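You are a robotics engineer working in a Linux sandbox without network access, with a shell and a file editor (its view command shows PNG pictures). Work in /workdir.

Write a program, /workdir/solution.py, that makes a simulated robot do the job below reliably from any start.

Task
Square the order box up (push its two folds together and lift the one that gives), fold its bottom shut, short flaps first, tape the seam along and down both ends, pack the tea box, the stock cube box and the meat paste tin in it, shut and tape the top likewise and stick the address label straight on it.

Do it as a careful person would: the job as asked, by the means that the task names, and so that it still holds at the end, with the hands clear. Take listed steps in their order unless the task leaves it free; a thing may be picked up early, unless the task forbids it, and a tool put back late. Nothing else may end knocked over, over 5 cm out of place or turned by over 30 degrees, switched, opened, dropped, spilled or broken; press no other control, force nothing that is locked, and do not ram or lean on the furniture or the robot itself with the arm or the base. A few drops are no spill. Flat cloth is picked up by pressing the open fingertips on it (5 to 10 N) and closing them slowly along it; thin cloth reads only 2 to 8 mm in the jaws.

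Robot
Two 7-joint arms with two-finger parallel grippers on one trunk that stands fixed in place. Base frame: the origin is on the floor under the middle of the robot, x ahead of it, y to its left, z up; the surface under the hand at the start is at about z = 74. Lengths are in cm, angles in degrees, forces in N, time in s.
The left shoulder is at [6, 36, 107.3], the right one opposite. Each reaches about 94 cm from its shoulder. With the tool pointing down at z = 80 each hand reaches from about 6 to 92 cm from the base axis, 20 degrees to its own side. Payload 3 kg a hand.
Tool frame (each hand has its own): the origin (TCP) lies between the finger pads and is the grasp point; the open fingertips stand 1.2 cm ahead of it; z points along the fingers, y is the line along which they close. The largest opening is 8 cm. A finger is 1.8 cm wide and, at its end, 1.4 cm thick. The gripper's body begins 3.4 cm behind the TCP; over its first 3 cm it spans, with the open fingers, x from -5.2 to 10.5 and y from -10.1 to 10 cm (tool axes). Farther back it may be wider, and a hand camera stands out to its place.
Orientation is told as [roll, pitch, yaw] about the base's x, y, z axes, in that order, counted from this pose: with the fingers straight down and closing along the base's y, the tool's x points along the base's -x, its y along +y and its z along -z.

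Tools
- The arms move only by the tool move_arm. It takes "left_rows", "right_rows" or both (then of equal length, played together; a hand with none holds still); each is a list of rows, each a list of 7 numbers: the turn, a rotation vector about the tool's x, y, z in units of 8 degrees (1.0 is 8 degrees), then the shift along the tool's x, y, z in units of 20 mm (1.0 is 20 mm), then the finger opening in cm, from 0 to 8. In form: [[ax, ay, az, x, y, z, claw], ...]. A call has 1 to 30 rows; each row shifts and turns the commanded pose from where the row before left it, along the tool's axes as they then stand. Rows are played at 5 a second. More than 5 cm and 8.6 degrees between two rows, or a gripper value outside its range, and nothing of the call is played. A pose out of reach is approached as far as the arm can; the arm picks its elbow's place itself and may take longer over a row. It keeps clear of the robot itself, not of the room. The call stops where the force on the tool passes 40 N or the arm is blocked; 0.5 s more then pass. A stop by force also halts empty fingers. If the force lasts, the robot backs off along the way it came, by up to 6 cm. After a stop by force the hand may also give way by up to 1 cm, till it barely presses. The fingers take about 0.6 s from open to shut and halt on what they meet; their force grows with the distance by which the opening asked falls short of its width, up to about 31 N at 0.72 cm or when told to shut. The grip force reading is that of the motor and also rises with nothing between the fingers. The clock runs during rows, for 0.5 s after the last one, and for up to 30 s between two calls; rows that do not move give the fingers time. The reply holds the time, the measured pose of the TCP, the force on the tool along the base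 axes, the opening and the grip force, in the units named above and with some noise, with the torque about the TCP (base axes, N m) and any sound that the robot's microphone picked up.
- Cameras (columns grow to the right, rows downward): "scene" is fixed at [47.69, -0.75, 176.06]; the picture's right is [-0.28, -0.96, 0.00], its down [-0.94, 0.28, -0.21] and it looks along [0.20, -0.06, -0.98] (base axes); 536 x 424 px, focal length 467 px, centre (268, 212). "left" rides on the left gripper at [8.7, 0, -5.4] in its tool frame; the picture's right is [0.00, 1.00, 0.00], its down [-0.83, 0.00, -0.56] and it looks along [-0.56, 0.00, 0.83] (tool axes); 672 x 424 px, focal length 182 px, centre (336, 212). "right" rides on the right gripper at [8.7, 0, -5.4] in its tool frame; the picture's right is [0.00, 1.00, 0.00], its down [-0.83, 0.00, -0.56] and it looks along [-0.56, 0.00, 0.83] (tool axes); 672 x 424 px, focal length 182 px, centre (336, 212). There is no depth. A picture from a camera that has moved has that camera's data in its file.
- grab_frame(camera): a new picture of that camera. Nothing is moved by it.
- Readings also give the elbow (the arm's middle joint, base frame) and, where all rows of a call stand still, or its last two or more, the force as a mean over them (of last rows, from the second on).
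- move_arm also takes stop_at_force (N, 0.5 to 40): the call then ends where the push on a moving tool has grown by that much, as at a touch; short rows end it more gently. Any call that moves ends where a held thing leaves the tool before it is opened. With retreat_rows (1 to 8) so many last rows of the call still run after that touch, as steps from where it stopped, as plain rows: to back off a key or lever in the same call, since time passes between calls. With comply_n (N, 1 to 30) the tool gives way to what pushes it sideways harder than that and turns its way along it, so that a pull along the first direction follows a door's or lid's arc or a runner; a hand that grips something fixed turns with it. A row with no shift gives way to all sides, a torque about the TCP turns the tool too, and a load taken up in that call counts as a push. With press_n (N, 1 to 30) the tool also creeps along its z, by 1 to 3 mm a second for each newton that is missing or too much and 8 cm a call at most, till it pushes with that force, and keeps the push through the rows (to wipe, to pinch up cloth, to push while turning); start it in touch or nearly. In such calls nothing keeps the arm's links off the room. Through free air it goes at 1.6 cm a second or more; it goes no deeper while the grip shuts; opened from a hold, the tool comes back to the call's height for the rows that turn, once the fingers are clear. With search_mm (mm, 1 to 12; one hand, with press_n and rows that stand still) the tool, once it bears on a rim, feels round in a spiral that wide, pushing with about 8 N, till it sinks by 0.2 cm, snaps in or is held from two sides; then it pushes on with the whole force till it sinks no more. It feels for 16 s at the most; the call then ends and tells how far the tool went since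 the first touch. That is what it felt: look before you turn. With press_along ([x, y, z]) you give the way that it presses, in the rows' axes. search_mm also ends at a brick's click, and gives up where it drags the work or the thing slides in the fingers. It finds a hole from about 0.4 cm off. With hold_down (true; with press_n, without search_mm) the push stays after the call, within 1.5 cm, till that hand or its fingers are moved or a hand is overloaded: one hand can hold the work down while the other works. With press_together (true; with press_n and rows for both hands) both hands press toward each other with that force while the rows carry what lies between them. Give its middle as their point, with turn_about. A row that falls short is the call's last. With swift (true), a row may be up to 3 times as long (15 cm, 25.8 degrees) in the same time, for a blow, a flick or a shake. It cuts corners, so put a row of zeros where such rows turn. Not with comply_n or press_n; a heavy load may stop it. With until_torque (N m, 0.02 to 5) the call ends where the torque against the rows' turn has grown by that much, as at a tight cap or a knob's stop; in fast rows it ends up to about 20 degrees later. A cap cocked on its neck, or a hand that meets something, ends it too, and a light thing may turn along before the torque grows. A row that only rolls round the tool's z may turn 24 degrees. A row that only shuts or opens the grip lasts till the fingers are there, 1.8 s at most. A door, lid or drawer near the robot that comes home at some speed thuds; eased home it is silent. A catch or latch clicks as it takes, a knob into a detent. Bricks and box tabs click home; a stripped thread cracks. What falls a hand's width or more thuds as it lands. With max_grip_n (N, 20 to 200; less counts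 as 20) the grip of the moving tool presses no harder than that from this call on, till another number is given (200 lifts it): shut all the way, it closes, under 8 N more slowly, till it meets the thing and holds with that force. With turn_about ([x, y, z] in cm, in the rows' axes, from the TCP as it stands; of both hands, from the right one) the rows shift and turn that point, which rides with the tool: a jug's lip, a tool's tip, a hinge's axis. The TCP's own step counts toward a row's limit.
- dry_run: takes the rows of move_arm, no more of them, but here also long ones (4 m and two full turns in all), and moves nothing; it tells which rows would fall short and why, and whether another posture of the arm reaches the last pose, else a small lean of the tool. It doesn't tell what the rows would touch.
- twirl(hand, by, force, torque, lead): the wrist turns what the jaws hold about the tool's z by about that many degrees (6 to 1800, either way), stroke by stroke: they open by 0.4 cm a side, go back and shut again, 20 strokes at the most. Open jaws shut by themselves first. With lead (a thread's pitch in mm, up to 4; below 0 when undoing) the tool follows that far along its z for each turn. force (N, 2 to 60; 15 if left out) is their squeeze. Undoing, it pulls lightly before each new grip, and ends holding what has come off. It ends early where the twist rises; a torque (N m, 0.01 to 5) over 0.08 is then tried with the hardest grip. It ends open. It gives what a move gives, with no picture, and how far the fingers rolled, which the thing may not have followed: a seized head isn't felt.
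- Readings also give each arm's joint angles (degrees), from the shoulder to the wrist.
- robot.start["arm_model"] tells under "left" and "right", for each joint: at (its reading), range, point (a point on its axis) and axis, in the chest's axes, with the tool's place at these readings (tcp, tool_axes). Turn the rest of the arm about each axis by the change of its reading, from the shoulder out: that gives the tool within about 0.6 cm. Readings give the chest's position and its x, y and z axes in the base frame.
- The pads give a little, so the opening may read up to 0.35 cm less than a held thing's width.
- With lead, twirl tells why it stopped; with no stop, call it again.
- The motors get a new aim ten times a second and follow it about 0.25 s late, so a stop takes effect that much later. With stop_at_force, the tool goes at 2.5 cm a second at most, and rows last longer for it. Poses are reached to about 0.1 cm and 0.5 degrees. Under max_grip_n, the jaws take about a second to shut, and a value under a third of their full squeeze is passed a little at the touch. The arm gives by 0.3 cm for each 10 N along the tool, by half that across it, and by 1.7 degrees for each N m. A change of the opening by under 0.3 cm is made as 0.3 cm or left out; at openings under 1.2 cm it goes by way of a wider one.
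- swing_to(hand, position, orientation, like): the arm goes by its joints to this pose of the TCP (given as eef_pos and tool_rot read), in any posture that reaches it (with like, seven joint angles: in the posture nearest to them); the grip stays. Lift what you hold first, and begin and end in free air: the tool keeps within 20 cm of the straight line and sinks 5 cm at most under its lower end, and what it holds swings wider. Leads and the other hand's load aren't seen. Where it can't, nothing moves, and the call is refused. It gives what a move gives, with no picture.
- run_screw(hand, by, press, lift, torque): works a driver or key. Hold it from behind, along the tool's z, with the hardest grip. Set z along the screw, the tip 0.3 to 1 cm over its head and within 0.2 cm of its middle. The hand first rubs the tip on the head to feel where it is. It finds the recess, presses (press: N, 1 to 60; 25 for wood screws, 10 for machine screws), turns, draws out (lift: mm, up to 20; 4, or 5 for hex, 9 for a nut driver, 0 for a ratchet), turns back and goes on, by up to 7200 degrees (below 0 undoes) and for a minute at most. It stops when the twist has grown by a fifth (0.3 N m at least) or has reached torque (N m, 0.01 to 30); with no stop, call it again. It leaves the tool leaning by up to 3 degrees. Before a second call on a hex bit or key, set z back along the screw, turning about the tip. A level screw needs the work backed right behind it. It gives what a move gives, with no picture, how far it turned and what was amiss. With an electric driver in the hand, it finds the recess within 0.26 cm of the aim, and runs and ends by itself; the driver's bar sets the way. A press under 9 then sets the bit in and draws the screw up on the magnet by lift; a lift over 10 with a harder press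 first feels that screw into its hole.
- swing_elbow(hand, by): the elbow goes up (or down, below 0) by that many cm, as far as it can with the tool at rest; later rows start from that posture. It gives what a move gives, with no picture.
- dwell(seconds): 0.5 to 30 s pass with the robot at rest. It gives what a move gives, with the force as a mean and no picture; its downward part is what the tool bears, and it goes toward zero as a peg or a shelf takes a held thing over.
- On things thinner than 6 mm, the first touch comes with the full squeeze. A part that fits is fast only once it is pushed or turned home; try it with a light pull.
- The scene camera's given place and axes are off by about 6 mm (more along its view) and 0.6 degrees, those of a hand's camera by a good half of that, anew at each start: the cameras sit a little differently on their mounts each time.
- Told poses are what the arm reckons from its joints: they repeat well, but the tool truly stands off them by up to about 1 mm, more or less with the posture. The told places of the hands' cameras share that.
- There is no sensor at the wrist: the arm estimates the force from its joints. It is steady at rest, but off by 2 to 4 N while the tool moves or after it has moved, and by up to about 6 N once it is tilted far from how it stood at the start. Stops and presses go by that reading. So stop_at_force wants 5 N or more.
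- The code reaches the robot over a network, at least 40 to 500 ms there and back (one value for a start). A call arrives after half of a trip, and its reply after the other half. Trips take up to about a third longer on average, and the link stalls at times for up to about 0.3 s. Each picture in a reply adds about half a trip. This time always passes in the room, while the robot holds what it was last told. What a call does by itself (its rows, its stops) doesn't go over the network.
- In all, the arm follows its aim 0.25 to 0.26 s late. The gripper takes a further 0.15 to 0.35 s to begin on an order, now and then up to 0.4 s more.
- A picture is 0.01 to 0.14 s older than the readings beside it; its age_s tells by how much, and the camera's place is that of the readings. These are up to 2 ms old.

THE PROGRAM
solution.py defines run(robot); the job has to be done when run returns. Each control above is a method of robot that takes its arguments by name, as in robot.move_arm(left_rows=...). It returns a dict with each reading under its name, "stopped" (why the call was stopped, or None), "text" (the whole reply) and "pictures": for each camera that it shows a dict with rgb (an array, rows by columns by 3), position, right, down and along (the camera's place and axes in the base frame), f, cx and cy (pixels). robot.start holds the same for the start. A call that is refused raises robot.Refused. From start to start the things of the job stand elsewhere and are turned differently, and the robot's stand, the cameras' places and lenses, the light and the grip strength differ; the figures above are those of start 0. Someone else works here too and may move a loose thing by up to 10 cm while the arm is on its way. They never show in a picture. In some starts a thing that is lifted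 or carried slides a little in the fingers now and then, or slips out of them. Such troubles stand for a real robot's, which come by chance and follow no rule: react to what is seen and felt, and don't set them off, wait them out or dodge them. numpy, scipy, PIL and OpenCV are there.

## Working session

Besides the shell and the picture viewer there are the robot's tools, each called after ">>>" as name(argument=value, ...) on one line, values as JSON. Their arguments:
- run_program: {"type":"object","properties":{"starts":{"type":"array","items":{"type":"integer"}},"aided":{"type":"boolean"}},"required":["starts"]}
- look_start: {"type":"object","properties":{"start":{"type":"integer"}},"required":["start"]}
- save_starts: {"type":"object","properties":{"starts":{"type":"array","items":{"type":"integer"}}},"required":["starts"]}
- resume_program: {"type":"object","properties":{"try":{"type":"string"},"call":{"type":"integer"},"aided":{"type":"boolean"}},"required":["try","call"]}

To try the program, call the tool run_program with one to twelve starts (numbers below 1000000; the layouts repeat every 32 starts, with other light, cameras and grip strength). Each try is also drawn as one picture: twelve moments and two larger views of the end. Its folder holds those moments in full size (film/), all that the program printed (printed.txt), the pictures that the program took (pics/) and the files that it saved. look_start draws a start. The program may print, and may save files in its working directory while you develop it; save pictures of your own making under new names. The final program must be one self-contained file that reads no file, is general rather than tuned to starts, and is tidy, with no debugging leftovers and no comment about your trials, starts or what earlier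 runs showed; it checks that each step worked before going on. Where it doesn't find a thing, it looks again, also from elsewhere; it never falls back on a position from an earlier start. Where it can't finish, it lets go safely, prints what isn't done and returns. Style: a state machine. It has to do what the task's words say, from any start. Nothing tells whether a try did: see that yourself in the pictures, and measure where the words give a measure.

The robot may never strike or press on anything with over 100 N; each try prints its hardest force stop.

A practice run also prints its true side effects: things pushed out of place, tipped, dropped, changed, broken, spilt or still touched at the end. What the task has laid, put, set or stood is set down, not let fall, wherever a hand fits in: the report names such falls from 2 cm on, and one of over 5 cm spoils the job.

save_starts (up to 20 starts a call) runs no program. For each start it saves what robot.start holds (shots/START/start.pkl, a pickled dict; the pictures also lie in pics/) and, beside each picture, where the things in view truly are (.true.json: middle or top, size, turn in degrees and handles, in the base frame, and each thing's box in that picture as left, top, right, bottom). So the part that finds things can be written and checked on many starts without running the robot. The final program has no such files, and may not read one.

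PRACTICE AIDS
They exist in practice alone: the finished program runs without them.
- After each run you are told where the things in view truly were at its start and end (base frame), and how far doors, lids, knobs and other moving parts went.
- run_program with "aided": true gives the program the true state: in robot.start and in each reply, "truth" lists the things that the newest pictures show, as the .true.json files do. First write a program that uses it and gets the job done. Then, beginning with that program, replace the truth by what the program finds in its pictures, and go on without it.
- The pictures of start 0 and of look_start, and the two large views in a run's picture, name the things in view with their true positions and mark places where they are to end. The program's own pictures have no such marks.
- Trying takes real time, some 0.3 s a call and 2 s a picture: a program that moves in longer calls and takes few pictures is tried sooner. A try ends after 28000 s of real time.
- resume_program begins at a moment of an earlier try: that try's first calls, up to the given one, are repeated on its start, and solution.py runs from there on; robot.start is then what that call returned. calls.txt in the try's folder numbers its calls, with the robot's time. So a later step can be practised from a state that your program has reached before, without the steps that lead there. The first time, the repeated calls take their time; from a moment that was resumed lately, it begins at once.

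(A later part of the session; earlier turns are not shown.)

```bash
cd /workdir; cat src/b_vision.py
```

```text
# ------------------------------------------------------------------ models
# A model is a list of convex faces in the frame of its Spot: along, across, up.

class Cover(np.ndarray):
    """A face of another colour, which hides the faces listed before it."""


def rectangle(length, width, along=0.0, across=0.0):
    return np.array([(1, 1), (-1, 1), (-1, -1), (1, -1)]) * (length / 2, width / 2) + (along, across)


def circle(radius, along=0.0, across=0.0):
    return np.array([(along + radius * cosd(a), across + radius * sind(a)) for a in range(0, 360, 18)])


def sheet(outline, height):
    return np.column_stack([outline, np.full(len(outline), height)])


def prism(outline, low, high):
    bottom, top = sheet(outline, low), sheet(outline, high)
    return [top] + [np.array([bottom[k - 1], bottom[k], top[k], top[k - 1]]) for k in range(len(top))]


def section(shear):
    """The corners of the box, seen along its tube."""
    signs = rectangle(2, 2)
    return signs @ [[LENGTH / 2 + BOARD * sind(shear), 0], [HALF_WIDTH * cosd(shear), WIDTH / 2 * sind(shear) + BOARD]]


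def flaps(rim, angles, outward=Z):
    """The flaps on a rim, counted left, near, right, far. At 0 they go on from the walls, at 90 they are shut."""
    faces = []
    for start, end, angle in zip(rim, np.roll(rim, -1, axis=0), angles):
        edge = unit(end - start)
        hinge = np.array([start + 0.5 * edge, end - 0.5 * edge]) + BOARD * sind(angle) * outward
        faces.append(np.vstack([hinge, hinge[::-1] + FLAP * (outward * cosd(angle) + np.cross(Z, edge) * sind(angle))]))
    return faces


def lying_tube(shear):
    corners = section(shear)
    faces = prism(corners, -WALL / 2, WALL / 2)[1:]
    for end in (-1, 1):
        faces += flaps(sheet(corners, end * WALL / 2), np.zeros(4), end * Z)
    return [face[:, (2, 0, 1)] * (1, -1, 1) + corners[0, 1] * Z for face in faces]


def standing_box(deck, shear, *flap_angles):
    faces = prism(section(shear), 0, deck - BOARD)
    return faces + flaps(faces[0], flap_angles)


FLAP_ANGLES = {'open': (0, 0, 0, 0), 'short flaps shut': (0, 90, 0, 90), 'long flaps ajar': (45, 90, 45, 90),
               'shut': (90, 90, 90, 90)}

GOODS = {'tea box': (10.0, 5.5, 4.0), 'stock cube box': (7.5, 4.8, 2.8), 'meat paste tin': (5.4, 5.4, 3.8)}

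HANDLE = prism(rectangle(12.8, 2.0, -5.55), 1.6, 4.3)
ROLL, ROLL_RADIUS = np.array([6.85, 2.75, HANDLE_HEIGHT]), 5.2  # of tape, on the gun
# On its other side the gun rests on the handle's end, and its plate hides most of the roll.
PLATE_UP = [*(face @ rot(Y, -4).T - 0.3 * Z for face in HANDLE), sheet(circle(3.6, 6.85, -2.75)[11:], 5.3),
            sheet(rectangle(12, 5.6, 5, -1.5), 5.4).view(Cover)]

# For each thing on the table: its colour, the parts that have that colour and the ways it is turned at first.
# The gun's Spot is where the jaws take it.
LOOKS = {
    'tea box': ('green', prism(rectangle(10.0, 5.5), 0, 4.0), range(0, 180, 20)),
    'stock cube box': ('orange', prism(rectangle(7.5, 4.8), 0, 2.8), range(0, 180, 20)),
    'meat paste tin': ('gold', [sheet(circle(2.7), 3.8)], [0]),
    'tape gun': ('red', HANDLE + [sheet(circle(3.6, 6.85, 2.75), 5.4)], range(-48, 49, 8)),
    'label feeder': ('dark', prism(rectangle(11.0, 12.0), 0, 7.3), range(-36, 37, 18)),
}
# The same for things that have fallen on another side, with all the ways they can be turned.
FALLEN_LOOKS = {
    'tea box': ('green', prism(rectangle(10.0, 4.0), 0, 5.5), range(0, 180, 20)),
    'stock cube box': ('orange', prism(rectangle(7.5, 2.8), 0, 4.8), range(0, 180, 20)),
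    'meat paste tin': ('red and gold', [face[:, (0, 2, 1)] + 2.7 * Z for face in prism(circle(2.7), -1.9, 1.9)],
                       range(0, 180, 30)),
    'tape gun': ('red', PLATE_UP, range(-144, 216, 8)),
}
LABEL_PAPER = [sheet(rectangle(9.8, 7.6, -0.8), 0)]
FEEDER_HEIGHT = 7.5

# The room that each takes up, in blocks of length, width, height, along and across; the main one first.
BLOCKS = {
    **{name: [(*size, 0, 0)] for name, size in GOODS.items()},
    'tape gun': [(10.6, 10.6, 5.6, 6.9, 2.7), (13, 2.4, 4.4, -5.5, 0), (10, 6, 5.6, 14, -1.5)],
    'label feeder': [(11.2, 12, 7.7, 0, 0), (3.2, 7.8, 7.7, -7, 0)],
}
# The same for a gun that stands on its roll and its nose, or on its roll and its handle, by its pitch.
BLOCKS_ON_EDGE = {49: [(6, 6, 10.2, 1.5, 0), (4, 3, 17, -3.5, 0), (6, 3, 22, -8.5, 0), (9, 6, 8, 9, 0)],
                  -21: [(6, 6, 10.2, -1.5, 0), (4, 6, 13.5, 4, 0), (3, 6, 16, 7.5, 0), (15, 3, 8, -11.5, 0)]}


# ------------------------------------------------------------------ vision

def ramp(value, zero, one):
    return np.clip((value - zero) / (one - zero), 0, 1)


class View:
    """The part of a hand camera's picture that is clear of the fingers."""

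    ROWS = 262
    # Hue, its tolerance, and the strengths at which a colour begins and is full.
    HUES = {'card': (55, 25, 0.06, 0.3), 'orange': (55, 20, 0.3, 0.55), 'gold': (85, 15, 0.08, 0.25),
            'green': (160, 25, 0.06, 0.25), 'red': (4, 18, 0.25, 0.6)}
    # The lightness at which a grey begins and is full.
    GREYS = {'dark': (-0.3, -0.6), 'white': (-0.1, 0.25)}

    def __init__(self, hand, picture):
        self.hand = hand
        self.told = np.array(picture['position']), np.column_stack([picture[key] for key in ('right', 'down', 'along')])
        self.position, self.axes = self.told
        self.focal, self.centre = picture['f'], np.array([picture['cx'], picture['cy']]) - 0.5
        rgb = np.asarray(picture['rgb'], np.uint8)
        self.grey = cv2.cvtColor(rgb[:self.ROWS], cv2.COLOR_RGB2GRAY)
        # Colours are taken relative to the grey things in view, starting from the gripper's body.
        logs = np.log(cv2.GaussianBlur(rgb.astype(np.float32), (0, 0), 0.8) + 6)
        chroma, light = -np.diff(logs, axis=2), logs.mean(axis=2)
        neutral = np.linalg.norm(chroma - np.median(chroma[-30:], axis=(0, 1)), axis=2) < 0.1
        chroma = (chroma - np.median(chroma[neutral], axis=0))[:self.ROWS]
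        self.light = (light - np.median(light[neutral]))[:self.ROWS]
        self.hue = np.degrees(np.arctan2(chroma[..., 1], chroma[..., 0]))
        self.strength = np.linalg.norm(chroma, axis=2)
        self.maps = {}

    def correct(self, error):
        """Allow for the camera's seat on its mount: a shift and a turn in its own axes."""
        position, camera_axes = self.told
        self.position = position + camera_axes @ error[:3]
        self.axes = camera_axes @ Rotation.from_rotvec(error[3:], degrees=True).as_matrix()
        return self

    def project(self, points):
        local = (points - self.position) @ self.axes
        return self.centre + self.focal * local[..., :2] / np.maximum(local[..., 2:], 0.5)

    def colour_map(self, colour):
        """From 0 to 1, how much each pixel has that colour. Print is filled in."""
        if colour not in self.maps:
            if ' and ' in colour:
                share = np.maximum(*map(self.colour_map, colour.split(' and ')))
            elif colour in self.HUES:
                hue, tolerance, faint, full = self.HUES[colour]
                share = ramp(np.abs(wrap(self.hue - hue)), tolerance + 8, tolerance) * ramp(self.strength, faint, full)
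            else:
                share = ramp(self.strength, 0.28, 0.16) * ramp(self.light, *self.GREYS[colour])
            size = 3 if colour in ('card', 'red', 'dark') else 7
            self.maps[colour] = cv2.morphologyEx(share.astype(np.float32), cv2.MORPH_CLOSE, np.ones((size, size)))
        return self.maps[colour]

    @staticmethod
    def sample(image, pixels, outside=0.0):
        return map_coordinates(image, [pixels[..., 1], pixels[..., 0]], order=1, cval=outside, output=float)

    def share(self, colour, points):
        return self.sample(self.colour_map(colour), self.project(points))

    def outline(self, faces, points, tangents):
        """Which points on the edges lie on the outline of the faces, and its outward normals there."""
        silhouette = np.zeros(np.add(self.grey.shape, 400), np.uint8)
        for face in faces:
            corners = np.clip(self.project(face) + 200, -9000, 9000)
            cv2.fillConvexPoly(silhouette, np.round(corners * 8).astype(np.int32), int(type(face) is not Cover),
                               shift=3)
        pixels = self.project(points)
        normals = (self.project(points + 0.05 * tangents) - pixels) @ [[0, 1], [-1, 0]]
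        normals /= np.linalg.norm(normals, axis=1, keepdims=True) + 1e-9
        behind, ahead = (self.sample(silhouette, pixels + 200 + side * 2 * normals) for side in (-1, 1))
        chosen = np.flatnonzero(np.abs(behind - ahead) > 0.9)
        return chosen, pixels[chosen], (normals * np.sign(behind - ahead)[:, None])[chosen]

    def edges(self, colour, pixels, normals, reach):
        """How far along each normal the colour ends; nan where it does not."""
        steps = np.arange(-reach - 2.5, reach + 2.51, 0.25)
        profiles = self.sample(self.colour_map(colour), pixels[:, None] + steps[:, None] * normals[:, None], np.nan)
        weights = np.sin(np.linspace(0, 2 * np.pi, 21))
        drops = np.nan_to_num(sliding_window_view(profiles, 21, axis=1) @ weights / weights[:10].sum())
        offsets = steps[10:-10]
        best = np.argmax(drops - 0.15 * np.abs(offsets) / reach, axis=1)
        return np.where(drops.max(axis=1, initial=0) > 0.3, offsets[best], np.nan)

    def features(self):
        """Rays in the camera's axes to the picture's key points, and their descriptors."""
        sift = cv2.SIFT_create(contrastThreshold=0.02, enable_precise_upscale=True)
        points, descriptors = sift.detectAndCompute(self.grey, None)
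        rays = sheet((np.array([point.pt for point in points]) - self.centre) / self.focal, 1)
        return (rays / np.linalg.norm(rays, axis=1, keepdims=True),
                np.sqrt(descriptors / descriptors.sum(axis=1, keepdims=True)))


def ray_gaps(first, second, first_rays, second_rays):
    """By what angle, in radians, rays from two views miss each other."""
    base = unit(second.position - first.position)
    first_rays, second_rays = first_rays @ first.axes.T, second_rays @ second.axes.T
    first_normals, second_normals = np.cross(base, first_rays), np.cross(base, second_rays)
    return ((first_normals * second_rays).sum(axis=-1)
            / np.sqrt((first_normals ** 2).sum(axis=-1) + (second_normals ** 2).sum(axis=-1)))


def search(views, colour, faces, spots, height):
    """The likeliest of the spots, best first: the model has its colour there and its surroundings have not."""
    faces = [face for face in faces if type(face) is not Cover]
    middles = [face.mean(axis=0) for face in faces]
    rims = [np.vstack([face, (face + np.roll(face, 1, axis=0)) / 2]) for face in faces]
    inside = np.vstack([middle + 0.8 * (rim - middle) for middle, rim in zip(middles, rims)] + middles)
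    low, high = inside.min(axis=0), inside.max(axis=0)
    ring = sheet((low + high)[:2] / 2 + circle(1.0) * (0.7 * (high - low)[:2] + 2), (low + high)[2] / 2)
    merits = []
    for part in np.array_split(spots, len(spots) // 1500 + 1):
        turns = Rotation.from_euler('z', part[:, 2:], degrees=True).as_matrix()
        points = np.vstack([inside, ring]) @ turns.transpose(0, 2, 1) + sheet(part[:, :2], TABLE + height)[:, None]
        shares = sum(view.share(colour, points) for view in views)
        merits.extend(shares[:, :len(inside)].mean(axis=1) - 0.6 * shares[:, len(inside):].mean(axis=1))
    merits = np.array(merits)
    while merits.max() > 0.15:
        best = spots[np.argmax(merits)]
        merits[np.linalg.norm((spots - best) * (1, 1, 0.03), axis=1) < 4] = 0
        yield best


def fit(views, colour, model, guess, height):
    """Move x, y, yaw and the model's own angles until its outline lies on the colour's edges.

    Returns them with the share of the outline that does, in each view.
    """
    def placed(values):
        turn = rot(Z, values[2])
        return [face @ turn.T + (values[0], values[1], TABLE + height) for face in model(*values[3:])]

    def sides(values):
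        faces = placed(values)
        starts = np.vstack(faces)
        return starts, np.vstack([np.roll(face, -1, axis=0) for face in faces]) - starts

    def edge_points(values):
        starts, spans = sides(values)
        return starts[owners] + fractions[:, None] * spans[owners]

    def misses(values):
        points = edge_points(values)
        return np.concatenate([((view.project(points[chosen]) - targets) * normals).sum(axis=1)
                               for view, chosen, targets, normals in matches] + [(values - guess)[2:] / 15])

    values = guess = np.array(guess, float)
    counts = np.ceil(np.linalg.norm(sides(values)[1], axis=1) / 0.9).astype(int)
    owners = np.repeat(np.arange(len(counts)), counts)
    fractions = np.concatenate([(np.arange(count) + 0.5) / count for count in counts])
    for reach in (14, 9, 6, 4, 3, 2):
        matches, support = [], []
        for view in views:
            chosen, pixels, normals = view.outline(placed(values), edge_points(values), sides(values)[1][owners])
            offsets = view.edges(colour, pixels, normals, reach)
            seen = np.isfinite(offsets)
            matches.append((view, chosen[seen], (pixels + offsets[:, None] * normals)[seen], normals[seen]))
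            in_picture = np.isfinite(view.sample(view.light, pixels, np.nan))
            support.append(np.sum(np.abs(offsets[seen]) < reach) / max(in_picture.sum(), len(chosen) / 2, 1))
        values = least_squares(misses, values, bounds=(guess - 20, guess + 20), loss='cauchy', f_scale=reach / 3,
                               max_nfev=8).x
    return values, np.array(support)


def locate(views, colour, model, spots, angles=(), height=0.0, tries=8, taken=lambda spot: False):
    """The best fit from among the spots that are not taken, and its support in each view."""
    fits = [(Spot(0, 0, 0), np.zeros(len(views)))]
    for guess in islice(search(views, colour, model(*angles), spots, height), tries):
        values, support = fit(views, colour, model, [*guess, *angles], height)
        if not taken(Spot(*values[:3])):
            fits.append((Spot(*values[:3]), support))
            if support.mean() > 0.8:
                break
    return max(fits, key=lambda found: found[1].max() + found[1].mean())


def grid(xs, ys, yaws):
    return np.array(list(product(xs, ys, yaws)), float)


def all_over(yaws):
    return grid(np.arange(42, 103, 1.5), np.arange(-76, 53, 1.5), yaws)


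def around(spot, span, turn):
    offsets = np.arange(-span, span + 0.1, 1.5)
    return grid(spot.x + offsets, spot.y + offsets, spot.yaw + np.arange(-turn, turn + 1, 10))


def see_box(views, shapes, yaw, deck):
    """Which of the shapes the box has and where it is, or None. The first shape has the benefit of the doubt."""
    models = {'flat': (partial(lying_tube, 2), ()), 'lying': (lying_tube, (63,)),
              **{shape: (partial(standing_box, deck), (90, *angles)) for shape, angles in FLAP_ANGLES.items()}}
    spots = grid(np.arange(48, 87, 2), np.arange(-40, 21, 2), yaw + np.arange(-25, 26, 10))
    fits = {shape: locate(views, 'card', models[shape][0], spots, models[shape][1], tries=2) for shape in shapes}
    shape = max(fits, key=lambda shape: fits[shape][1].mean() + 0.08 * (shape == shapes[0]))
    spot, support = fits[shape]
    return (shape, replace(spot, yaw=wrap(spot.yaw + 35, 180) - 35)) if support.mean() > 0.55 else None


def facing_lid(views, tin):
    """A fallen tin has much the same outline from all sides. Its golden ends tell how it is turned."""
    view = max(views, key=lambda view: view.share('red', sheet(circle(1.5, tin.x, tin.y), TABLE + 4)).sum())

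    def lid_seen(spot):
        facing = unit(view.position - spot.point(up=2.7)) @ spot.across
        lid = np.array([spot.point(along, 1.9 * np.sign(facing), up) for along, up in circle(1.8, 0, 2.7)])
        return abs(facing) * (view.share('gold', lid).mean() - 0.5)

    return max((replace(tin, yaw=yaw) for yaw in range(0, 180, 5)), key=lid_seen)


def see_thing(views, name, taken, near=None, sure=0.68, anyhow=False):
    """Where the thing is, or None. With anyhow it may have fallen, else it lies as it did."""
    def attempt(fallen):
        colour, faces, yaws = (FALLEN_LOOKS if fallen else LOOKS)[name]
        if anyhow:
            yaws = FALLEN_LOOKS[name][2]
        elif near and name == 'tape gun':
            yaws = near.yaw + np.array(LOOKS[name][2])
        places = around(near, 12, 0) if near else all_over([0])
        spots = np.vstack([places * (1, 1, 0) + (0, 0, yaw) for yaw in yaws])
        spot, support = locate(views, colour, lambda: faces, spots, tries=8 if near else 20, taken=taken)
        return replace(spot, fallen=fallen), support

    spot, support = max(map(attempt, (False, True) if anyhow else (bool(near and near.fallen),)),
                        key=lambda found: found[1].max() + found[1].mean() - 0.09 * found[0].fallen)
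    if spot.fallen and name == 'meat paste tin':
        spot = facing_lid(views, spot)
    return spot if support.max() > sure else None


def see_dropped_gun(views, taken):
    """Where the gun is and how it lies or stands, or None. It takes views from several sides to tell."""
    def attempt(faces, height=0.0, **how):
        spot, _ = locate(views, 'red', lambda: faces, all_over(range(-144, 216, 9)), height=height, taken=taken)
        spot, support = locate(views, 'red', lambda: faces, around(spot, 0, 0), height=height)
        return replace(spot, **how), support

    def on_edge(pitch):
        turn = rot(Y, pitch) @ rot(X, -90)
        return attempt([(face - ROLL) @ turn.T for face in HANDLE], ROLL_RADIUS, fallen=True, pitch=pitch)

    spot, support = max(attempt(LOOKS['tape gun'][1]), attempt(PLATE_UP, fallen=True),
                        *map(on_edge, BLOCKS_ON_EDGE), key=lambda found: found[1].mean() - 0.1 * bool(found[0].pitch))
    return spot if np.sum(support > 0.45) >= 3 else None


def see_in_box(view, name, box):
    """Whether some square centimetres of the thing's colour show inside the box, however it lies there."""
    floor = np.array([box.point(along / 2, across / 2, 3) for along, across in product(range(-22, 23), range(-16, 17))])
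    shows = view.share(FALLEN_LOOKS[name][0], floor) > 0.7
    if name == 'stock cube box':  # the tape in the seam has its colour, but lies in the shade
        shows &= view.sample(view.light, view.project(floor)) > -1
    return shows.sum() / 4 > 6


def see_gun_slip(views, pose):
    """How the gun has shifted and turned in the jaws of the hand at that pose, in its tool frame, or None."""
    # It can only move in the plane of the pads, so that plane takes the table's place.
    plane = pose[1][:, (0, 2, 1)] * (-1, 1, 1)
    for view in views:
        view.position, view.axes = (view.position - pose[0]) @ plane + TABLE * Z, plane.T @ view.axes
    handle = [(face - HANDLE_HEIGHT * Z)[:, (0, 2, 1)] * (1, -1, 1) for face in HANDLE]
    spot, support = locate(views, 'red', lambda: handle, grid(range(-1, 12), (-1, 0, 1), range(-20, 25, 4)))
    return (np.array([-spot.x, 0, spot.y]), rot(Y, spot.yaw)) if support.max() > 0.5 else None


def see_label(views, near, height):
    spot, support = locate(views, 'white', lambda: LABEL_PAPER, around(near, 7.5, 30), height=height)
    return spot if support.max() > 0.7 else None


def see_tape(views, box, deck):
    """Whether tape covers both sides of the seam and runs down the near end."""
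    def covered(points, beside):
        def strength(view, across):
            return view.sample(view.strength, view.project(points + across * box.across), np.nan)
        return max(np.mean(np.minimum(strength(view, -0.6), strength(view, 0.6))
                           > np.fmin(strength(view, -beside), strength(view, beside)) + 0.08) for view in views)
    return (covered(np.array([box.point(along, 0, deck) for along in range(-11, 12)]), 6) > 0.85
            and covered(np.array([box.point(-HALF_LENGTH, 0, deck - down) for down in (1, 1.5, 2, 2.5, 3)]), 6) > 0.7)


def see_table_edge(views):
    """The x of the table's near edge: there the light changes all along a line, in every view."""
    xs = np.arange(30, 66, 0.25)
    points = grid(xs, np.arange(-50, 41, 2), [TABLE])
    steps = [np.abs(view.sample(view.light, view.project(points + 0.4 * X), np.nan)
                    - view.sample(view.light, view.project(points - 0.4 * X), np.nan)) for view in views]
    mean = np.nansum(steps, axis=0) / np.maximum(np.isfinite(steps).sum(axis=0), 3)
    return xs[np.median(mean.reshape(len(xs), -1), axis=1).argmax()]


class Cameras:
    """The two hand cameras."""

    def __init__(self, robot):
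        self.robot = robot
        self.errors = {hand: np.zeros(6) for hand in SIDE}

    def look(self, *hands):
        return [View(hand, self.robot.grab_frame(camera=hand)['pictures'][hand]).correct(self.errors[hand])
                for hand in hands]

    def calibrate(self, views):
        """Find how the cameras sit on their mounts, from points that several views share."""
        matches = []
        for (first, (rays, looks)), (second, (other_rays, other_looks)) in combinations(
                [(view, view.features()) for view in views], 2):
            likeness = looks @ other_looks.T * (np.abs(ray_gaps(first, second, rays[:, None], other_rays)) < 0.03)
            partners = likeness.argmax(axis=1)
            second_best, best = np.sort(likeness, axis=1)[:, -2:].T
            sure = ((likeness.argmax(axis=0)[partners] == np.arange(len(rays)))
                    & (best > 0.88) & (1 - best < 0.55 * (1 - second_best)))
            matches.append((first, second, rays[sure], other_rays[partners[sure]]))

        def misses(errors):
            self.errors = dict(zip(SIDE, errors.reshape(2, 6)))
            for view in views:
                view.correct(self.errors[view.hand])
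            return np.concatenate([views[0].focal * ray_gaps(*match) for match in matches] + [0.6 * errors])

        errors = np.zeros(12)
        for scale in (2, 0.8, 0.3):
            errors = least_squares(misses, errors, loss='cauchy', f_scale=scale).x
        misses(errors)
```

View /workdir/runs/131_start238/film.png

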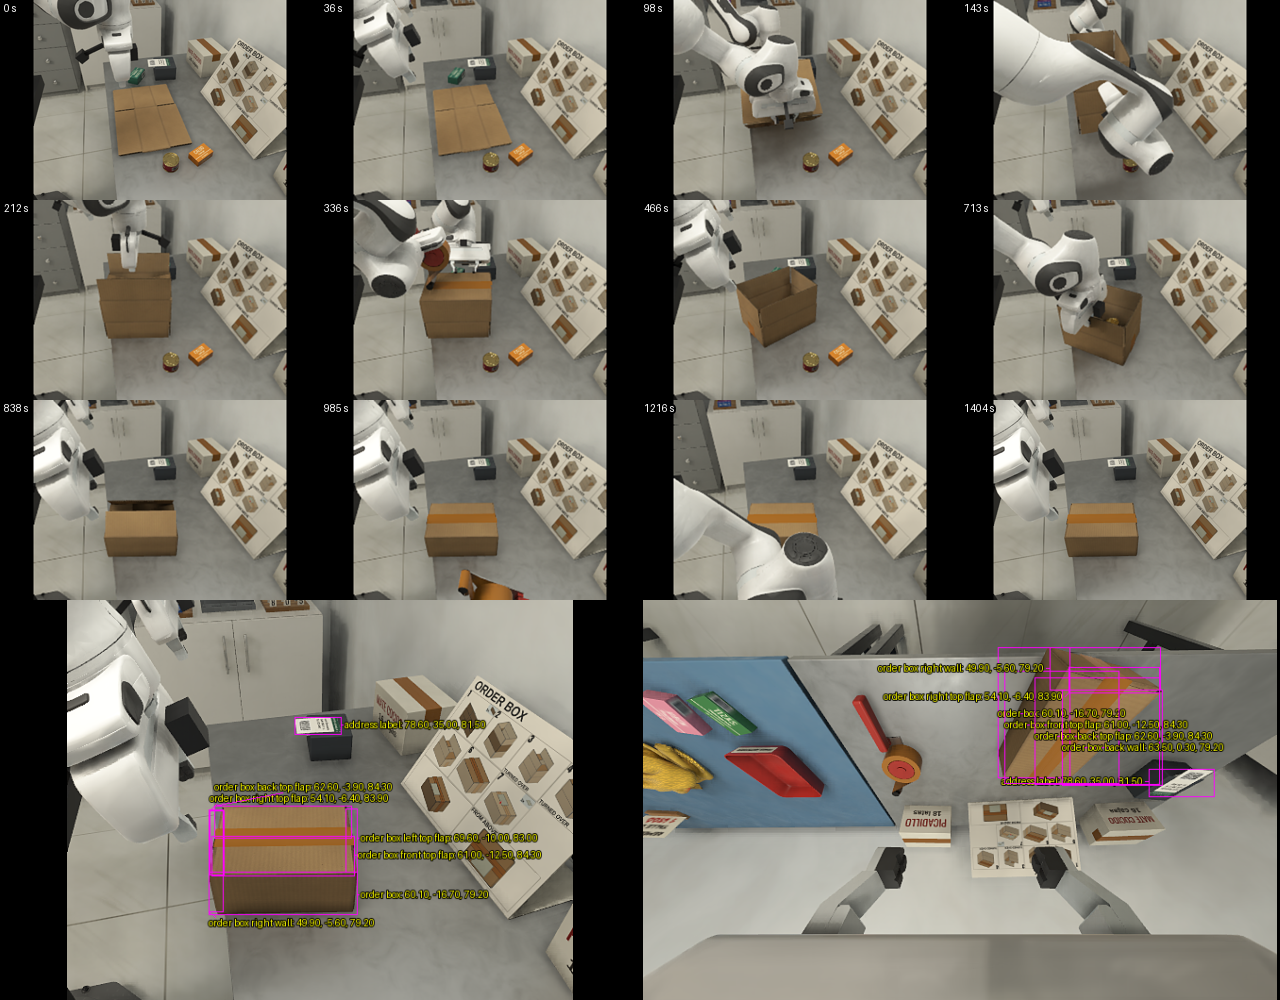

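```bash
cd /workdir; sed -n 1,520p src/c_job.py
```

```text
# --------------------------------------------------------------- clearance

def wrist_of(pose):
    return pose[0] - 20.7 * pose[1][:, 2]


def hand_outline(hand, pose, opening):
    """Points on the outside of a gripper and of the wrist's housing, which faces the elbow."""
    body = product((-2.2, 2.2), np.linspace(-10, 10, 9), (-3.4, -10, -12.5, -15))
    block = product((-5.2,), (-1.5, 1.5), (-4.6, -8))
    camera = product((6, 8, 10.5), (-1.5, 1.5), (-4.6, -7.5))
    fingers = product((-0.9, 0.9), np.outer((-1, 1), (opening / 2, opening / 2 + 1.4)).ravel(), (1.2,))
    gripper = np.vstack([*body, *block, *camera, *fingers, sheet(circle(5), -14), sheet(circle(5), -20)])
    housing = np.vstack([sheet(circle(5.5, 8.8), side) for side in (-5, 2, 9.5)])[:, (0, 2, 1)]
    wrist_axes = axes(pose[1][:, 2], (SHOULDER[hand] - wrist_of(pose)) / 2 + 22 * Z)
    return np.vstack([pose[0] + gripper @ pose[1].T, wrist_of(pose) + housing @ wrist_axes.T])


def footprint(spot, length, width):
    return np.array([spot.point(a * length / 2, b * width / 2, 1) for a, b in product(np.linspace(-1, 1, 5), repeat=2)])


def blocks_of(name, spot):
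    blocks = np.array(BLOCKS_ON_EDGE.get(spot.pitch, BLOCKS[name]))
    if not spot.fallen:
        return blocks
    return blocks[:, (0, 2, 1, 3, 4)] if name in GOODS else blocks * (1, 1, 1, 1, -1)


def outline_of(name, spot):
    return np.vstack([footprint(spot.moved(*block[3:]), *block[:2]) for block in blocks_of(name, spot)])


def clearance(points, spot, blocks):
    """How far the points keep from blocks that stand on the table; below 0 inside one."""
    blocks = np.array(blocks, float)
    local = (np.atleast_2d(points) - spot.centre) @ np.column_stack([spot.along, spot.across, Z])
    excess = np.abs(local[:, None] - sheet(blocks[:, 3:], 0)) - blocks[:, :3] * (0.5, 0.5, 1)
    return np.min(np.linalg.norm(np.maximum(excess, 0), axis=2) + np.minimum(excess.max(axis=2), 0))


def spare_reach(hand, pose):
    """How much farther the arm could stretch."""
    offset = (SHOULDER[hand] - wrist_of(pose)) @ pose[1]
    return 70.5 - np.hypot(offset[2], np.linalg.norm(offset[:2]) - 8.8)


def within_reach(hand, pose):
    """A pose high over the table, drawn toward the shoulder as far as the arm needs."""
    back = unit((SHOULDER[hand] - pose[0]) * (1, 1, 0))
    return next((nearer for nearer in (shifted(pose, cm * back) for cm in range(15)) if spare_reach(hand, nearer) > 2),
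                pose)


def pointing_down(swing, tilt=0.0):
    """Tool axes with the camera swung round from the robot's side and lowered by tilt."""
    return rot(Z, swing) @ TOOL_DOWN @ rot(Y, -tilt)


# --------------------------------------------------------------------- job

@dataclass(frozen=True)
class Clamp:
    """Both hands' fingertips against opposite walls of the box. They slide if they lean much."""
    spot: Spot      # under the point between the hands
    half: float     # from that point to the walls
    height: float
    rolls: tuple    # of the left and the right hand, from the camera pointing up
    gap: float = 0.0
    turn: float = 0.0

    TIP = np.array([0.9, 0.0, 1.2])
    LEAN = 12

    def but(self, **changes):
        return replace(self, **changes)

    def poses(self, *gaps):
        across, poses = self.spot.across, {}
        for (hand, side), roll, gap in zip(SIDE.items(), self.rolls, gaps or [self.gap] * 2):
            tool_axes = rot(across, roll + self.turn) @ axes(-side * across * cosd(self.LEAN) - Z * sind(self.LEAN), Z)
            poses[hand] = placing(self.TIP, self.spot.point(0, side * (self.half + gap), self.height), tool_axes)
        return poses


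@dataclass(frozen=True)
class Stowage:
    """How one of the goods is held and where it goes on the floor of the box."""
    hand: str           # its camera points to the long wall on its own side
    place: tuple        # the middle of the thing, along and across the box
    overhang: float     # how far that lies from the TCP toward the camera
    grip_height: float  # the TCP above its underside
    tilt: float = 0.0   # of the hand alone, toward its camera
    lean: float = 0.0   # of hand and thing, away from the robot
    spare: float = 0.0  # left under it, so that the fingers keep off its neighbour


# The hand all but fills the box, and the short flaps sweep its ends when they are
# creased. So the goods go in near the middle, the lowest first.
STOWAGE = {
    'stock cube box': Stowage('right', (-3.8, -0.1), 2.3, 2.1, lean=20.0),
    'meat paste tin': Stowage('right', (1.45, 5.2), -0.7, 3.3, tilt=16.0),
    'tea box': Stowage('left', (2.05, -3.1), -0.45, 3.7, lean=-8.0, spare=0.7),
}

# Where the left hand goes to calibrate its camera (x, y, height, swing, tilt); the right one mirrors it.
SURVEY = [(50, 24, 29, 0, 40), (62, 38, 30, 25, 5), (66, 26, 28, -30, -5), (68, 32, 30, -85, 15), (60, 30, 30, -45, 25),
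          (58, 20, 38, 10, 5)]

# Where the hands go to look at the work: x, to either side of the box, height and tilt.
VIEWPOINTS = [(49, 22, 39, 20), (56, 34, 38, 12), (44, 17, 44, 22)]

# The shapes that the box goes through, each with the state that takes it on from there.
STAGES = {'flat': 'square', 'lying': 'stand_on_end', 'open': 'fold_short_flaps', 'short flaps shut': 'fold_long_flaps',
          'long flaps ajar': 'tape', 'shut': 'inspect_tape'}

# How the tape gun sits in the jaws, as a shift and a turn: when taken from its upper side, and from the other.
NO_SLIP = np.zeros(3), np.eye(3)
BEHIND_PLATE = -PLATE_OVERHANG * X, np.eye(3)

# Ever harder tries to cut the tape: how far the roller goes toward the wall and up, and the gun's tilt.
CUTTING = [(0.1, 0, 46), (0.25, 0, 41), (0.45, 0.2, 40), (0.65, 0.5, 39), (0.85, 0.8, 37), (1, 1.1, 34)]

STEPS = ['square the box up', 'fold the bottom shut', 'tape the bottom', 'pack the goods',
         'fold the top shut', 'tape the top', 'stick the label on']


class Job:
    """The state machine. Each state is a method that returns the next one."""

    VISITS = 12  # to one state, at one stage of the job

    def __init__(self, robot):
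        self.arms = Arms(robot)
        self.cameras = Cameras(robot)
        self.box = Spot(65, -8, 0)  # until it has been seen: in front of the robot
        self.table_edge = None
        self.blank = None           # where it lay flat: that much of the table is free
        self.bench = None           # where it is worked on
        self.things = {}
        self.bumps = Counter()      # how often a hand has met something on its way to each
        self.handled = set()        # the things that have been in the jaws
        self.gun_home = None
        self.gun_slip = NO_SLIP     # how the gun has shifted and turned in the jaws
        self.strips = Counter()     # of tape, on each end of the box
        self.upright = False
        self.packed = set()
        self.done = set()
        self.visits = Counter()

    def run(self, state='calibrate'):
        while state and self.visits[self.stage(state)] < self.VISITS:
            self.visits[self.stage(state)] += 1
            try:
                state = self.step(state)
            except (Setback, self.arms.robot.Refused) as trouble:
                print(f'{state}: {trouble}')
                self.withdraw()
                state = getattr(trouble, 'back_to', None) or state
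        missing = [step for step in STEPS if step not in self.done] + ['put the tape gun back'] * bool(self.gun_home)
        print('Not done: ' + ', '.join(missing) if missing else 'The order is packed, taped and labelled.')

    def stage(self, state):
        return state, self.end, len(self.packed)

    def step(self, state):
        return getattr(self, state)()

    def withdraw(self):
        """Let go and take the hands up. A state puts down what it carries before it fails."""
        for hand in SIDE:
            self.arms.sync(hand)
            self.arms.grip(hand, min(self.arms.width(hand) + 1.5, 8))
        self.rise(self.deck + 15)

    def rise(self, height, *hands):
        """Lift the hands straight up to at least that height over the table."""
        hands = hands or SIDE
        for _ in range(2):
            self.arms.sync(*hands)
            if self.arms.shift({hand: max(0, TABLE + height - self.arms.aim[hand][0][2]) * Z for hand in hands}):
                break

    def park(self, hand):
        self.arms.cruise([{hand: (np.array([42, 58 * SIDE[hand], TABLE + 40]), TOOL_DOWN)}])

    # ---- what is where

    @property
    def end(self):
        """The end of the box that is up."""
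        return 'top' if self.upright else 'bottom'

    @property
    def deck(self):
        """The height of that end when it is shut."""
        return 10.64 if self.upright else 18.87

    def seek(self, what, *ways_to_see):
        """Look with both hands, from one viewpoint after another, until one of the ways finds it in the views."""
        for see, (x, aside, up, tilt) in product(ways_to_see, VIEWPOINTS):
            self.arms.cruise([{hand: (np.array([x, self.box.y + side * aside, TABLE + up]), pointing_down(0, tilt))
                               for hand, side in SIDE.items()}], claw=8)
            found = see(self.cameras.look(*SIDE))
            if found:
                return found
        raise Setback(f'the {what} is not to be seen')

    def taken(self, name, spot):
        """Whether that is the middle of another thing."""
        return self.room(spot.point(up=1), name) < -2

    def recognise(self, name, views, **how):
        return see_thing(views, name, partial(self.taken, name), **how)

    def find_box(self, shape, *others):
        """Look at the box and at what is round it. If it has one of the other shapes, go to the state for that."""
        def see(views):
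            for name, spot in self.things.items():
                self.things[name] = not spot.pitch and self.recognise(name, views, near=spot) or spot
            return next(filter(None, (see_box(views, (shape, *others), self.box.yaw + turn, self.deck)
                                      for turn in (0, -60, 60))), None)

        seen, self.box = self.seek('box', see)
        check(seen == shape, f'the box is not as expected ({seen})', back_to=STAGES[seen])
        return self.box

    def check_box_stayed(self, shape):
        """A last look from where the hands are."""
        found = see_box(self.cameras.look(*SIDE), [shape], self.box.yaw, self.deck)
        check(not found or found[1].distance(self.box) < 1.5, 'the box has been moved')

    def find_thing(self, name, **how):
        """Look for it round its last place, then all over the table."""
        places = [self.things[name], None] if name in self.things else [None]
        recognise = partial(self.recognise, name, anyhow=name in self.handled, **how)
        self.things[name] = self.seek(name, *[partial(recognise, near=near) for near in places])
        return self.things[name]

    def find_gun(self):
        """Once it has been carried, it may have fallen behind the box, or stand on its roll."""
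        name, before = 'tape gun', self.things['tape gun']
        if name not in self.handled:
            return self.find_thing(name)
        with suppress(Setback):
            gun = self.find_thing(name, sure=0.8)
            # Its handle looks the same from both ends, so a gun that has moved gets a second look.
            return gun if gun.distance(before) < 3 else self.find_thing(name, sure=0.8)
        gun = see_dropped_gun(self.look_all_round(), partial(self.taken, name))
        check(gun, 'the tape gun is not to be seen')
        self.things[name] = gun
        return gun

    def look_closely(self, hand, name):
        """Whether the thing has stayed where it was seen."""
        before = self.things[name]
        found = self.recognise(name, self.cameras.look(hand), near=before, sure=0.3 if name in GOODS else 0.45)
        check(found, f'the {name} is not where it was')
        self.things[name] = found
        return found.distance(before) < 1.5

    def room(self, points, *ignored):
        """How far the points keep from the things on the table."""
        return min((clearance(points, spot, blocks_of(name, spot)) for name, spot in self.things.items()
                    if name not in ignored), default=np.inf)

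    def room_by_box(self, points, *ignored, box=None):
        block = (2 * HALF_LENGTH, 2 * HALF_WIDTH, self.deck + FLAP + 0.2, 0, 0)
        return min(self.room(points, *ignored), clearance(points, box or self.box, [block]) - 1)

    def box_can_go(self, goal):
        return all(self.room(footprint(self.box.toward(goal, share), 2 * HALF_LENGTH, 2 * HALF_WIDTH)) > 1
                   for share in (0.5, 1))

    # ---- getting to know the table

    def look_all_round(self):
        views = []
        for x, y, up, swing, tilt in SURVEY:
            self.arms.travel([{hand: (np.array([x, side * y - 4, TABLE + up]), pointing_down(side * swing, tilt))
                               for hand, side in SIDE.items()}], claw=8)
            views += self.cameras.look(*SIDE)
        return views

    def calibrate(self):
        views = self.look_all_round()
        self.cameras.calibrate(views)
        self.table_edge = see_table_edge(views)
        return 'survey'

    def survey(self):
        self.blank = self.find_box('flat')
        for name in LOOKS:
            self.find_thing(name)
        return 'square'

    # ---- squaring the box up

    @staticmethod
    def tube_clamp(tube):
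        """The two pairs of fingertips stand at an angle, so only a square tube fits between them."""
        return Clamp(tube.moved(-1.2), HALF_LENGTH, 12.0, rolls=(-55, -25))

    @staticmethod
    def at_folds(blank, rest, shear, squeeze, lift=0.0, roll=None, lean=0.0, shift=0.0):
        """Finger sides at both folds. As the tube opens it slides to rest; sheared far over, it rolls on its edge."""
        spot = blank.toward(rest, ramp(shear, 25, 80))
        u, v = spot.along, spot.across
        if roll is None:
            roll = ramp(shear, 40, 80) * bearing((LENGTH + WIDTH * cosd(shear), WIDTH * sind(shear)))
            lean = max(0, shear - roll - 42)
        left = LENGTH * (v * cosd(roll) + Z * sind(roll))
        right = WIDTH * (-v * cosd(shear - roll) + Z * sind(shear - roll))
        edge = spot.point(0, -shift - (left + right) @ v / 2, BOARD + lift)
        gap = 0.25 * ramp(shear, 2, 90) - squeeze
        steep = shear - roll - lean
        dodge = max(0, 4.3 * sind(steep) - 5.8 * cosd(steep)) / sind(shear - roll)
        return {'left': placing((-0.9, 0, 1.2), edge + left + (gap + dodge) * v, rot(u, -lean) @ axes(-Z, v)),
                'right': placing((-0.9, 0, 1.0), edge + right - gap * v, axes(-Z, -v))}

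    def plan_squaring(self, blank):
        """Where to open the blank and where to leave the tube, so that both hands have room and reach."""
        def merit(plan):
            start, rest = plan
            tube = rest.moved(0, -6.5)
            clamping = self.tube_clamp(tube).but(height=10.7).poses(2, 5)
            opening = [self.at_folds(start, rest, shear, squeeze) for shear, squeeze in ((2, -0.8), (30, 0), (50, 0))]
            rooms = [min(self.room(hand_outline(hand, pose, 4.5)) for hand, pose in clamping.items()),
                     min(self.room(hand_outline('left', poses['left'], 4), *GOODS) for poses in opening)]
            reach = min(spare_reach(hand, poses[hand]) for hand, poses in product(SIDE, (clamping, opening[0])))
            return (sum(min(room - 1.2, 0) for room in rooms) + 0.3 * min(reach - 9, 0)
                    + 0.5 * min(self.room(footprint(tube, TUBE, 32)), 0) - 0.4 * (start is not blank)
                    - 0.03 * start.distance(blank) - 0.08 * rest.distance(start) - 0.04 * abs(rest.yaw - start.yaw))

        def is_free(spot):
            near_edge = [spot.point(-TUBE / 2, across, 1) for across in range(-20, 21, 2)]
            return spot.x > max(54, self.table_edge + 5) and self.room(near_edge) > -0.5

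        starts = [blank, *takewhile(is_free, (blank.moved(-back) for back in range(2, 17, 2)))]
        return max(((start, replace(start.moved(0, shift), yaw=start.yaw + turn))
                    for start, shift, turn in product(starts, range(0, 7, 2), range(-16, 17, 4))), key=merit)

    def slide(self, hand, touch, shift, force=7):
        """Put the fingertips down on a thing and draw it along the table."""
        arms = self.arms
        arms.travel([{hand: shifted(touch, 5 * Z)}], step=3)
        unloaded = arms.force(hand)
        arms.go(hand, shifted(touch, -0.4 * Z), step=0.3, stop_at_force=6)
        arms.sync(hand)
        arms.shift({hand: shift}, step=0.6, **arms.pressing(hand, -Z, force, unloaded))
        self.rise(self.deck + 13, hand)

    def square(self):
        """Push the folds together, lift the one that gives and bend it well past upright."""
        arms, blank = self.arms, self.find_box('flat', 'lying')
        start, rest = self.plan_squaring(blank)
        if start is not blank:
            hand = 'left' if blank.y > 0 else 'right'
            touch = placing((0, 0, 1.2), blank.point(up=2 * BOARD), pointing_down(blank.yaw))
            arms.travel([{hand: shifted(touch, 20 * Z)}], claw=8)
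            self.slide(hand, touch, start.centre - blank.centre)
            return 'square'
        hands = partial(self.at_folds, blank, rest)
        arms.travel([hands(2, 0, 22), hands(2, 2, 15)], claw=4)
        self.check_box_stayed('flat')

        # Coming down inside the folds and moving out nudges aside what lies too near them.
        arms.travel([hands(2, 2, 5)])
        check(arms.move([hands(2, 2, 1), hands(2, -0.8, 1), hands(2, -0.8)], step=0.5, stop_at_force=12),
              'the fingers met something on their way to the folds')
        unloaded = arms.squeeze(blank.across)
        arms.move([hands(2, 0.4), hands(7, 0.4), hands(7, 0.9)], step=0.2)
        check(arms.squeeze(blank.across) - unloaded > 6, 'the fingers found no folds to push')
        self.bend_over(hands)
        self.box = rest.moved(0, -6.5)
        return 'stand_on_end'

    def bend_over(self, hands):
        """Take the folds along their arcs and back, until the tube lies on its long wall again."""
        arms, reached = self.arms, 7
        arcs = {shear: hands(shear, np.interp(shear, (7, 25), (0.9, 0.4)))
                for shear in (10, 14, 17, 21, *np.linspace(25, 131, 19))}
        # The tube topples if it is let go on its edge, so after a stop the hands go on from where they are.
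        for _ in range(3):
            ahead = [poses for shear, poses in arcs.items() if shear > reached]
            if reached > 120 or arms.move(ahead, step=0.8 if reached < 10 else 0.4):
                break
            reached = min(arcs, key=lambda shear: sum(np.linalg.norm(arcs[shear][hand][0] - arms.pose(hand)[0])
                                                      for hand in SIDE))
        else:
            arms.move([poses for shear, poses in arcs.items() if reached / 2 < shear <= reached][::-1], step=0.8)
            raise Setback('the blank jammed')
        arms.move([hands(120, 0.4), hands(110, 0.4), hands(103, 0.4, roll=30, lean=31, shift=1),
                   hands(98, 0.4, roll=20, lean=36, shift=2), hands(92, 0.4, roll=10, lean=30, shift=3),
                   hands(86, 0.4, roll=4, lean=20, shift=3), hands(80, 0.4, roll=0, lean=10, shift=3)], step=1.2)
        arms.move([hands(80, -2, roll=0, lean=10, shift=3), hands(80, -3, 3, roll=0, shift=3)], step=0.5)
        arms.move([{**hands(80, -6, 5, roll=0, shift=3), 'left': hands(80, -3, 17, roll=0, shift=3)['left']}])
        self.rise(26)

    def benches(self):
        """Places for the box, about where the blank lay."""
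        xs = np.unique(np.maximum(np.arange(60, 68), self.table_edge + 8))
        ys = np.arange(min(self.blank.y - 12, -8), max(self.blank.y + 12, -6))
        return [Spot(x, y, -12) for x, y in product(xs, ys)]

    def choose_bench(self):
        """The roomiest of them that is far enough out for the right arm to tape the near end."""
        def merit(spot):
            room = min(self.room(spot.centre) - 17.5, self.room(spot.centre, *GOODS, 'tape gun') - 21)
            return min(room, 0) + 0.1 * min(room, 4) - 0.05 * abs(spot.y + 8) - 0.1 * abs(spot.x - 62)

        far_enough = [spot for spot in self.benches() if np.linalg.norm((spot.centre - SHOULDER['right'])[:2]) > 61.5]
        return max(far_enough, key=merit)

    def tighten(self, clamp, unloaded):
        """Close both hands on the box until they hold it."""
        while True:
            self.arms.move([clamp.poses()], step=0.4)
            missing = 11 - (self.arms.squeeze(clamp.spot.across) - unloaded)
            if missing < 1.5:
                return clamp
            clamp = clamp.but(gap=clamp.gap - min(missing / 35, 0.3))
            check(clamp.gap > -1.4, 'the hands found no box between them')

    def quarter_turn(self, clamp, unloaded, spot, height):
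        """Lift the box, turn its near side up, set it down and let go. Returns the open clamp."""
        arms = self.arms
        way = [clamp.but(spot=clamp.spot.toward(spot, turn / 90), height=22, turn=turn) for turn in range(0, 91, 15)]
        turned = arms.move([held.poses() for held in way], step=1.5)
        above, clamp = (way[-1], way[-1].but(height=height + 0.1)) if turned else (way[0], clamp)
        arms.move([above.poses(), clamp.but(height=clamp.height + 3).poses()], step=1.5)
        held = arms.squeeze(spot.across) - unloaded > 3
        arms.move([clamp.poses(), clamp.poses(), clamp.poses(2, 2)], step=0.4)
        check(turned and held, 'the box was not turned')
        return clamp.but(gap=2)

    def leave(self, clamp):
        self.arms.move([clamp.but(height=clamp.height + 6, gap=3).poses(), clamp.but(height=34, gap=8).poses()])

    def stand_on_end(self):
        """Clamp the tube between the hands and stand it up with its bottom flaps on top."""
        arms, tube = self.arms, self.find_box('lying', 'flat', 'open')
        self.bench = self.choose_bench()
        clamp = self.tube_clamp(tube)
        hold, low = clamp.height, clamp.but(height=clamp.height - 1.3)
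        arms.travel([clamp.but(height=29).poses(3, 6)], claw=4.5)
        check(arms.move([low.poses(2, 5)], step=2), 'a hand met something beside the tube')
        unloaded = arms.squeeze(tube.across)
        arms.move([low.poses(0.3, 2), clamp.but(height=hold - 0.4).poses(0, 0.8), clamp.poses(-0.2, -0.2)], step=0.4)
        clamp = self.tighten(clamp.but(height=hold + 0.3, gap=-0.4), unloaded)
        clamp = self.tighten(clamp.but(height=hold + 1.5), unloaded)
        spot = Spot(self.bench.x + hold - HALF_WIDTH, self.bench.y, 0)
        self.leave(self.quarter_turn(clamp, unloaded, spot, TUBE / 2 + clamp.spot.distance(tube)))
        self.box = replace(self.bench, yaw=-90)
        return 'fold_short_flaps'

    # ---- folding an end shut

    def slide_box(self, goal, *shapes):
        """Look at the box. Unless it stands at the goal, take it by a long flap and slide it there."""
        arms, start = self.arms, self.find_box(*shapes)
        if start.distance(goal) < 2.5 and abs(start.yaw - goal.yaw) < 6:
            return start

        def pinch(share, up=0.0):
            spot = start.toward(goal, share)
            return (spot.point(0, -(WIDTH + BOARD) / 2, self.deck + FLAP - 2.3 + up),
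                    pointing_down(spot.yaw + (180 if min(start.yaw, goal.yaw) < -55 else 0)))

        arms.travel([{'right': pinch(0, 8)}], claw=5)
        check(arms.go('right', pinch(0), step=2), 'the hand came down on the box')
        check(0.15 < arms.grip('right', 0, max_grip_n=200) < 0.8, 'the jaws missed the flap')
        check(arms.go('right', *map(pinch, np.linspace(0, 1, 13)[1:]), step=1.5), 'the box met something')
        arms.grip('right', 4)
        arms.go('right', pinch(1, 8))
        arms.travel([{'right': pinch(0.3, 12)}])
        self.box = goal
        box = self.find_box(*shapes)
        check(box.distance(goal) < 3 and abs(box.yaw - goal.yaw) < 7, 'the box did not follow the hand')
        return box

    def fold_short_flaps(self):
        """Bend both short flaps far into the box, so that they spring back only to level."""
        arms, hinge = self.arms, self.deck - 0.62
        if self.upright:
            box = self.slide_box(replace(self.bench, yaw=-38), 'open', 'short flaps shut')
        else:
            box = self.find_box('open', 'lying', 'short flaps shut')
            self.done.add('square the box up')

        def hands(angle, radius, gap=0.0, up=0.0):
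            poses = {}
            for hand, side in SIDE.items():
                out = -side * box.along
                aside = side * box.across if box.yaw > -55 else -box.across
                lean = rot(np.cross(Z, out), -15 * ramp(angle, 50, 0))
                tool_axes = lean @ axes(-Z, aside * cosd(28) + out * sind(28))
                inner = -np.sign(tool_axes[:, 1] @ out)
                tip = (0.9 * ramp(angle, 70, 100), inner * (5.4 - 1.4 * ramp(angle, 70, 100)), 1.2)
                flap, face = Z * cosd(angle) - out * sind(angle), out * cosd(angle) + Z * sind(angle)
                point = box.point(up=hinge + up) + LENGTH / 2 * out + 2 * aside + radius * flap + (BOARD + gap) * face
                poses[hand] = placing(tip, point, tool_axes)
            return poses

        def fold(angles):
            return [hands(angle, np.interp(angle, (0, 90, 128, 135), (7, 5, 4, 3.8))) for angle in angles]

        arms.travel([hands(0, 7, 1.8, 5)], claw=8)
        check(arms.move([hands(0, 7, 1.8)], step=0.5, stop_at_force=10), 'a finger came down on a flap')
        check(arms.move(fold(range(0, 121, 10)), step=1) or arms.move(fold((105, 120)), step=0.5, stop_at_force=14),
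              'the short flaps jammed')
        for angle in range(130, 171, 10):
            if not arms.move(fold((angle - 5, angle)), step=0.4, stop_at_force=14):
                break
        arms.move([dict(arms.aim)] * 10)
        arms.move([hands(back, 4.2) for back in range(angle - 20, 69, -10)], step=1)
        self.rise(self.deck + 14)
        return 'fold_long_flaps'
```

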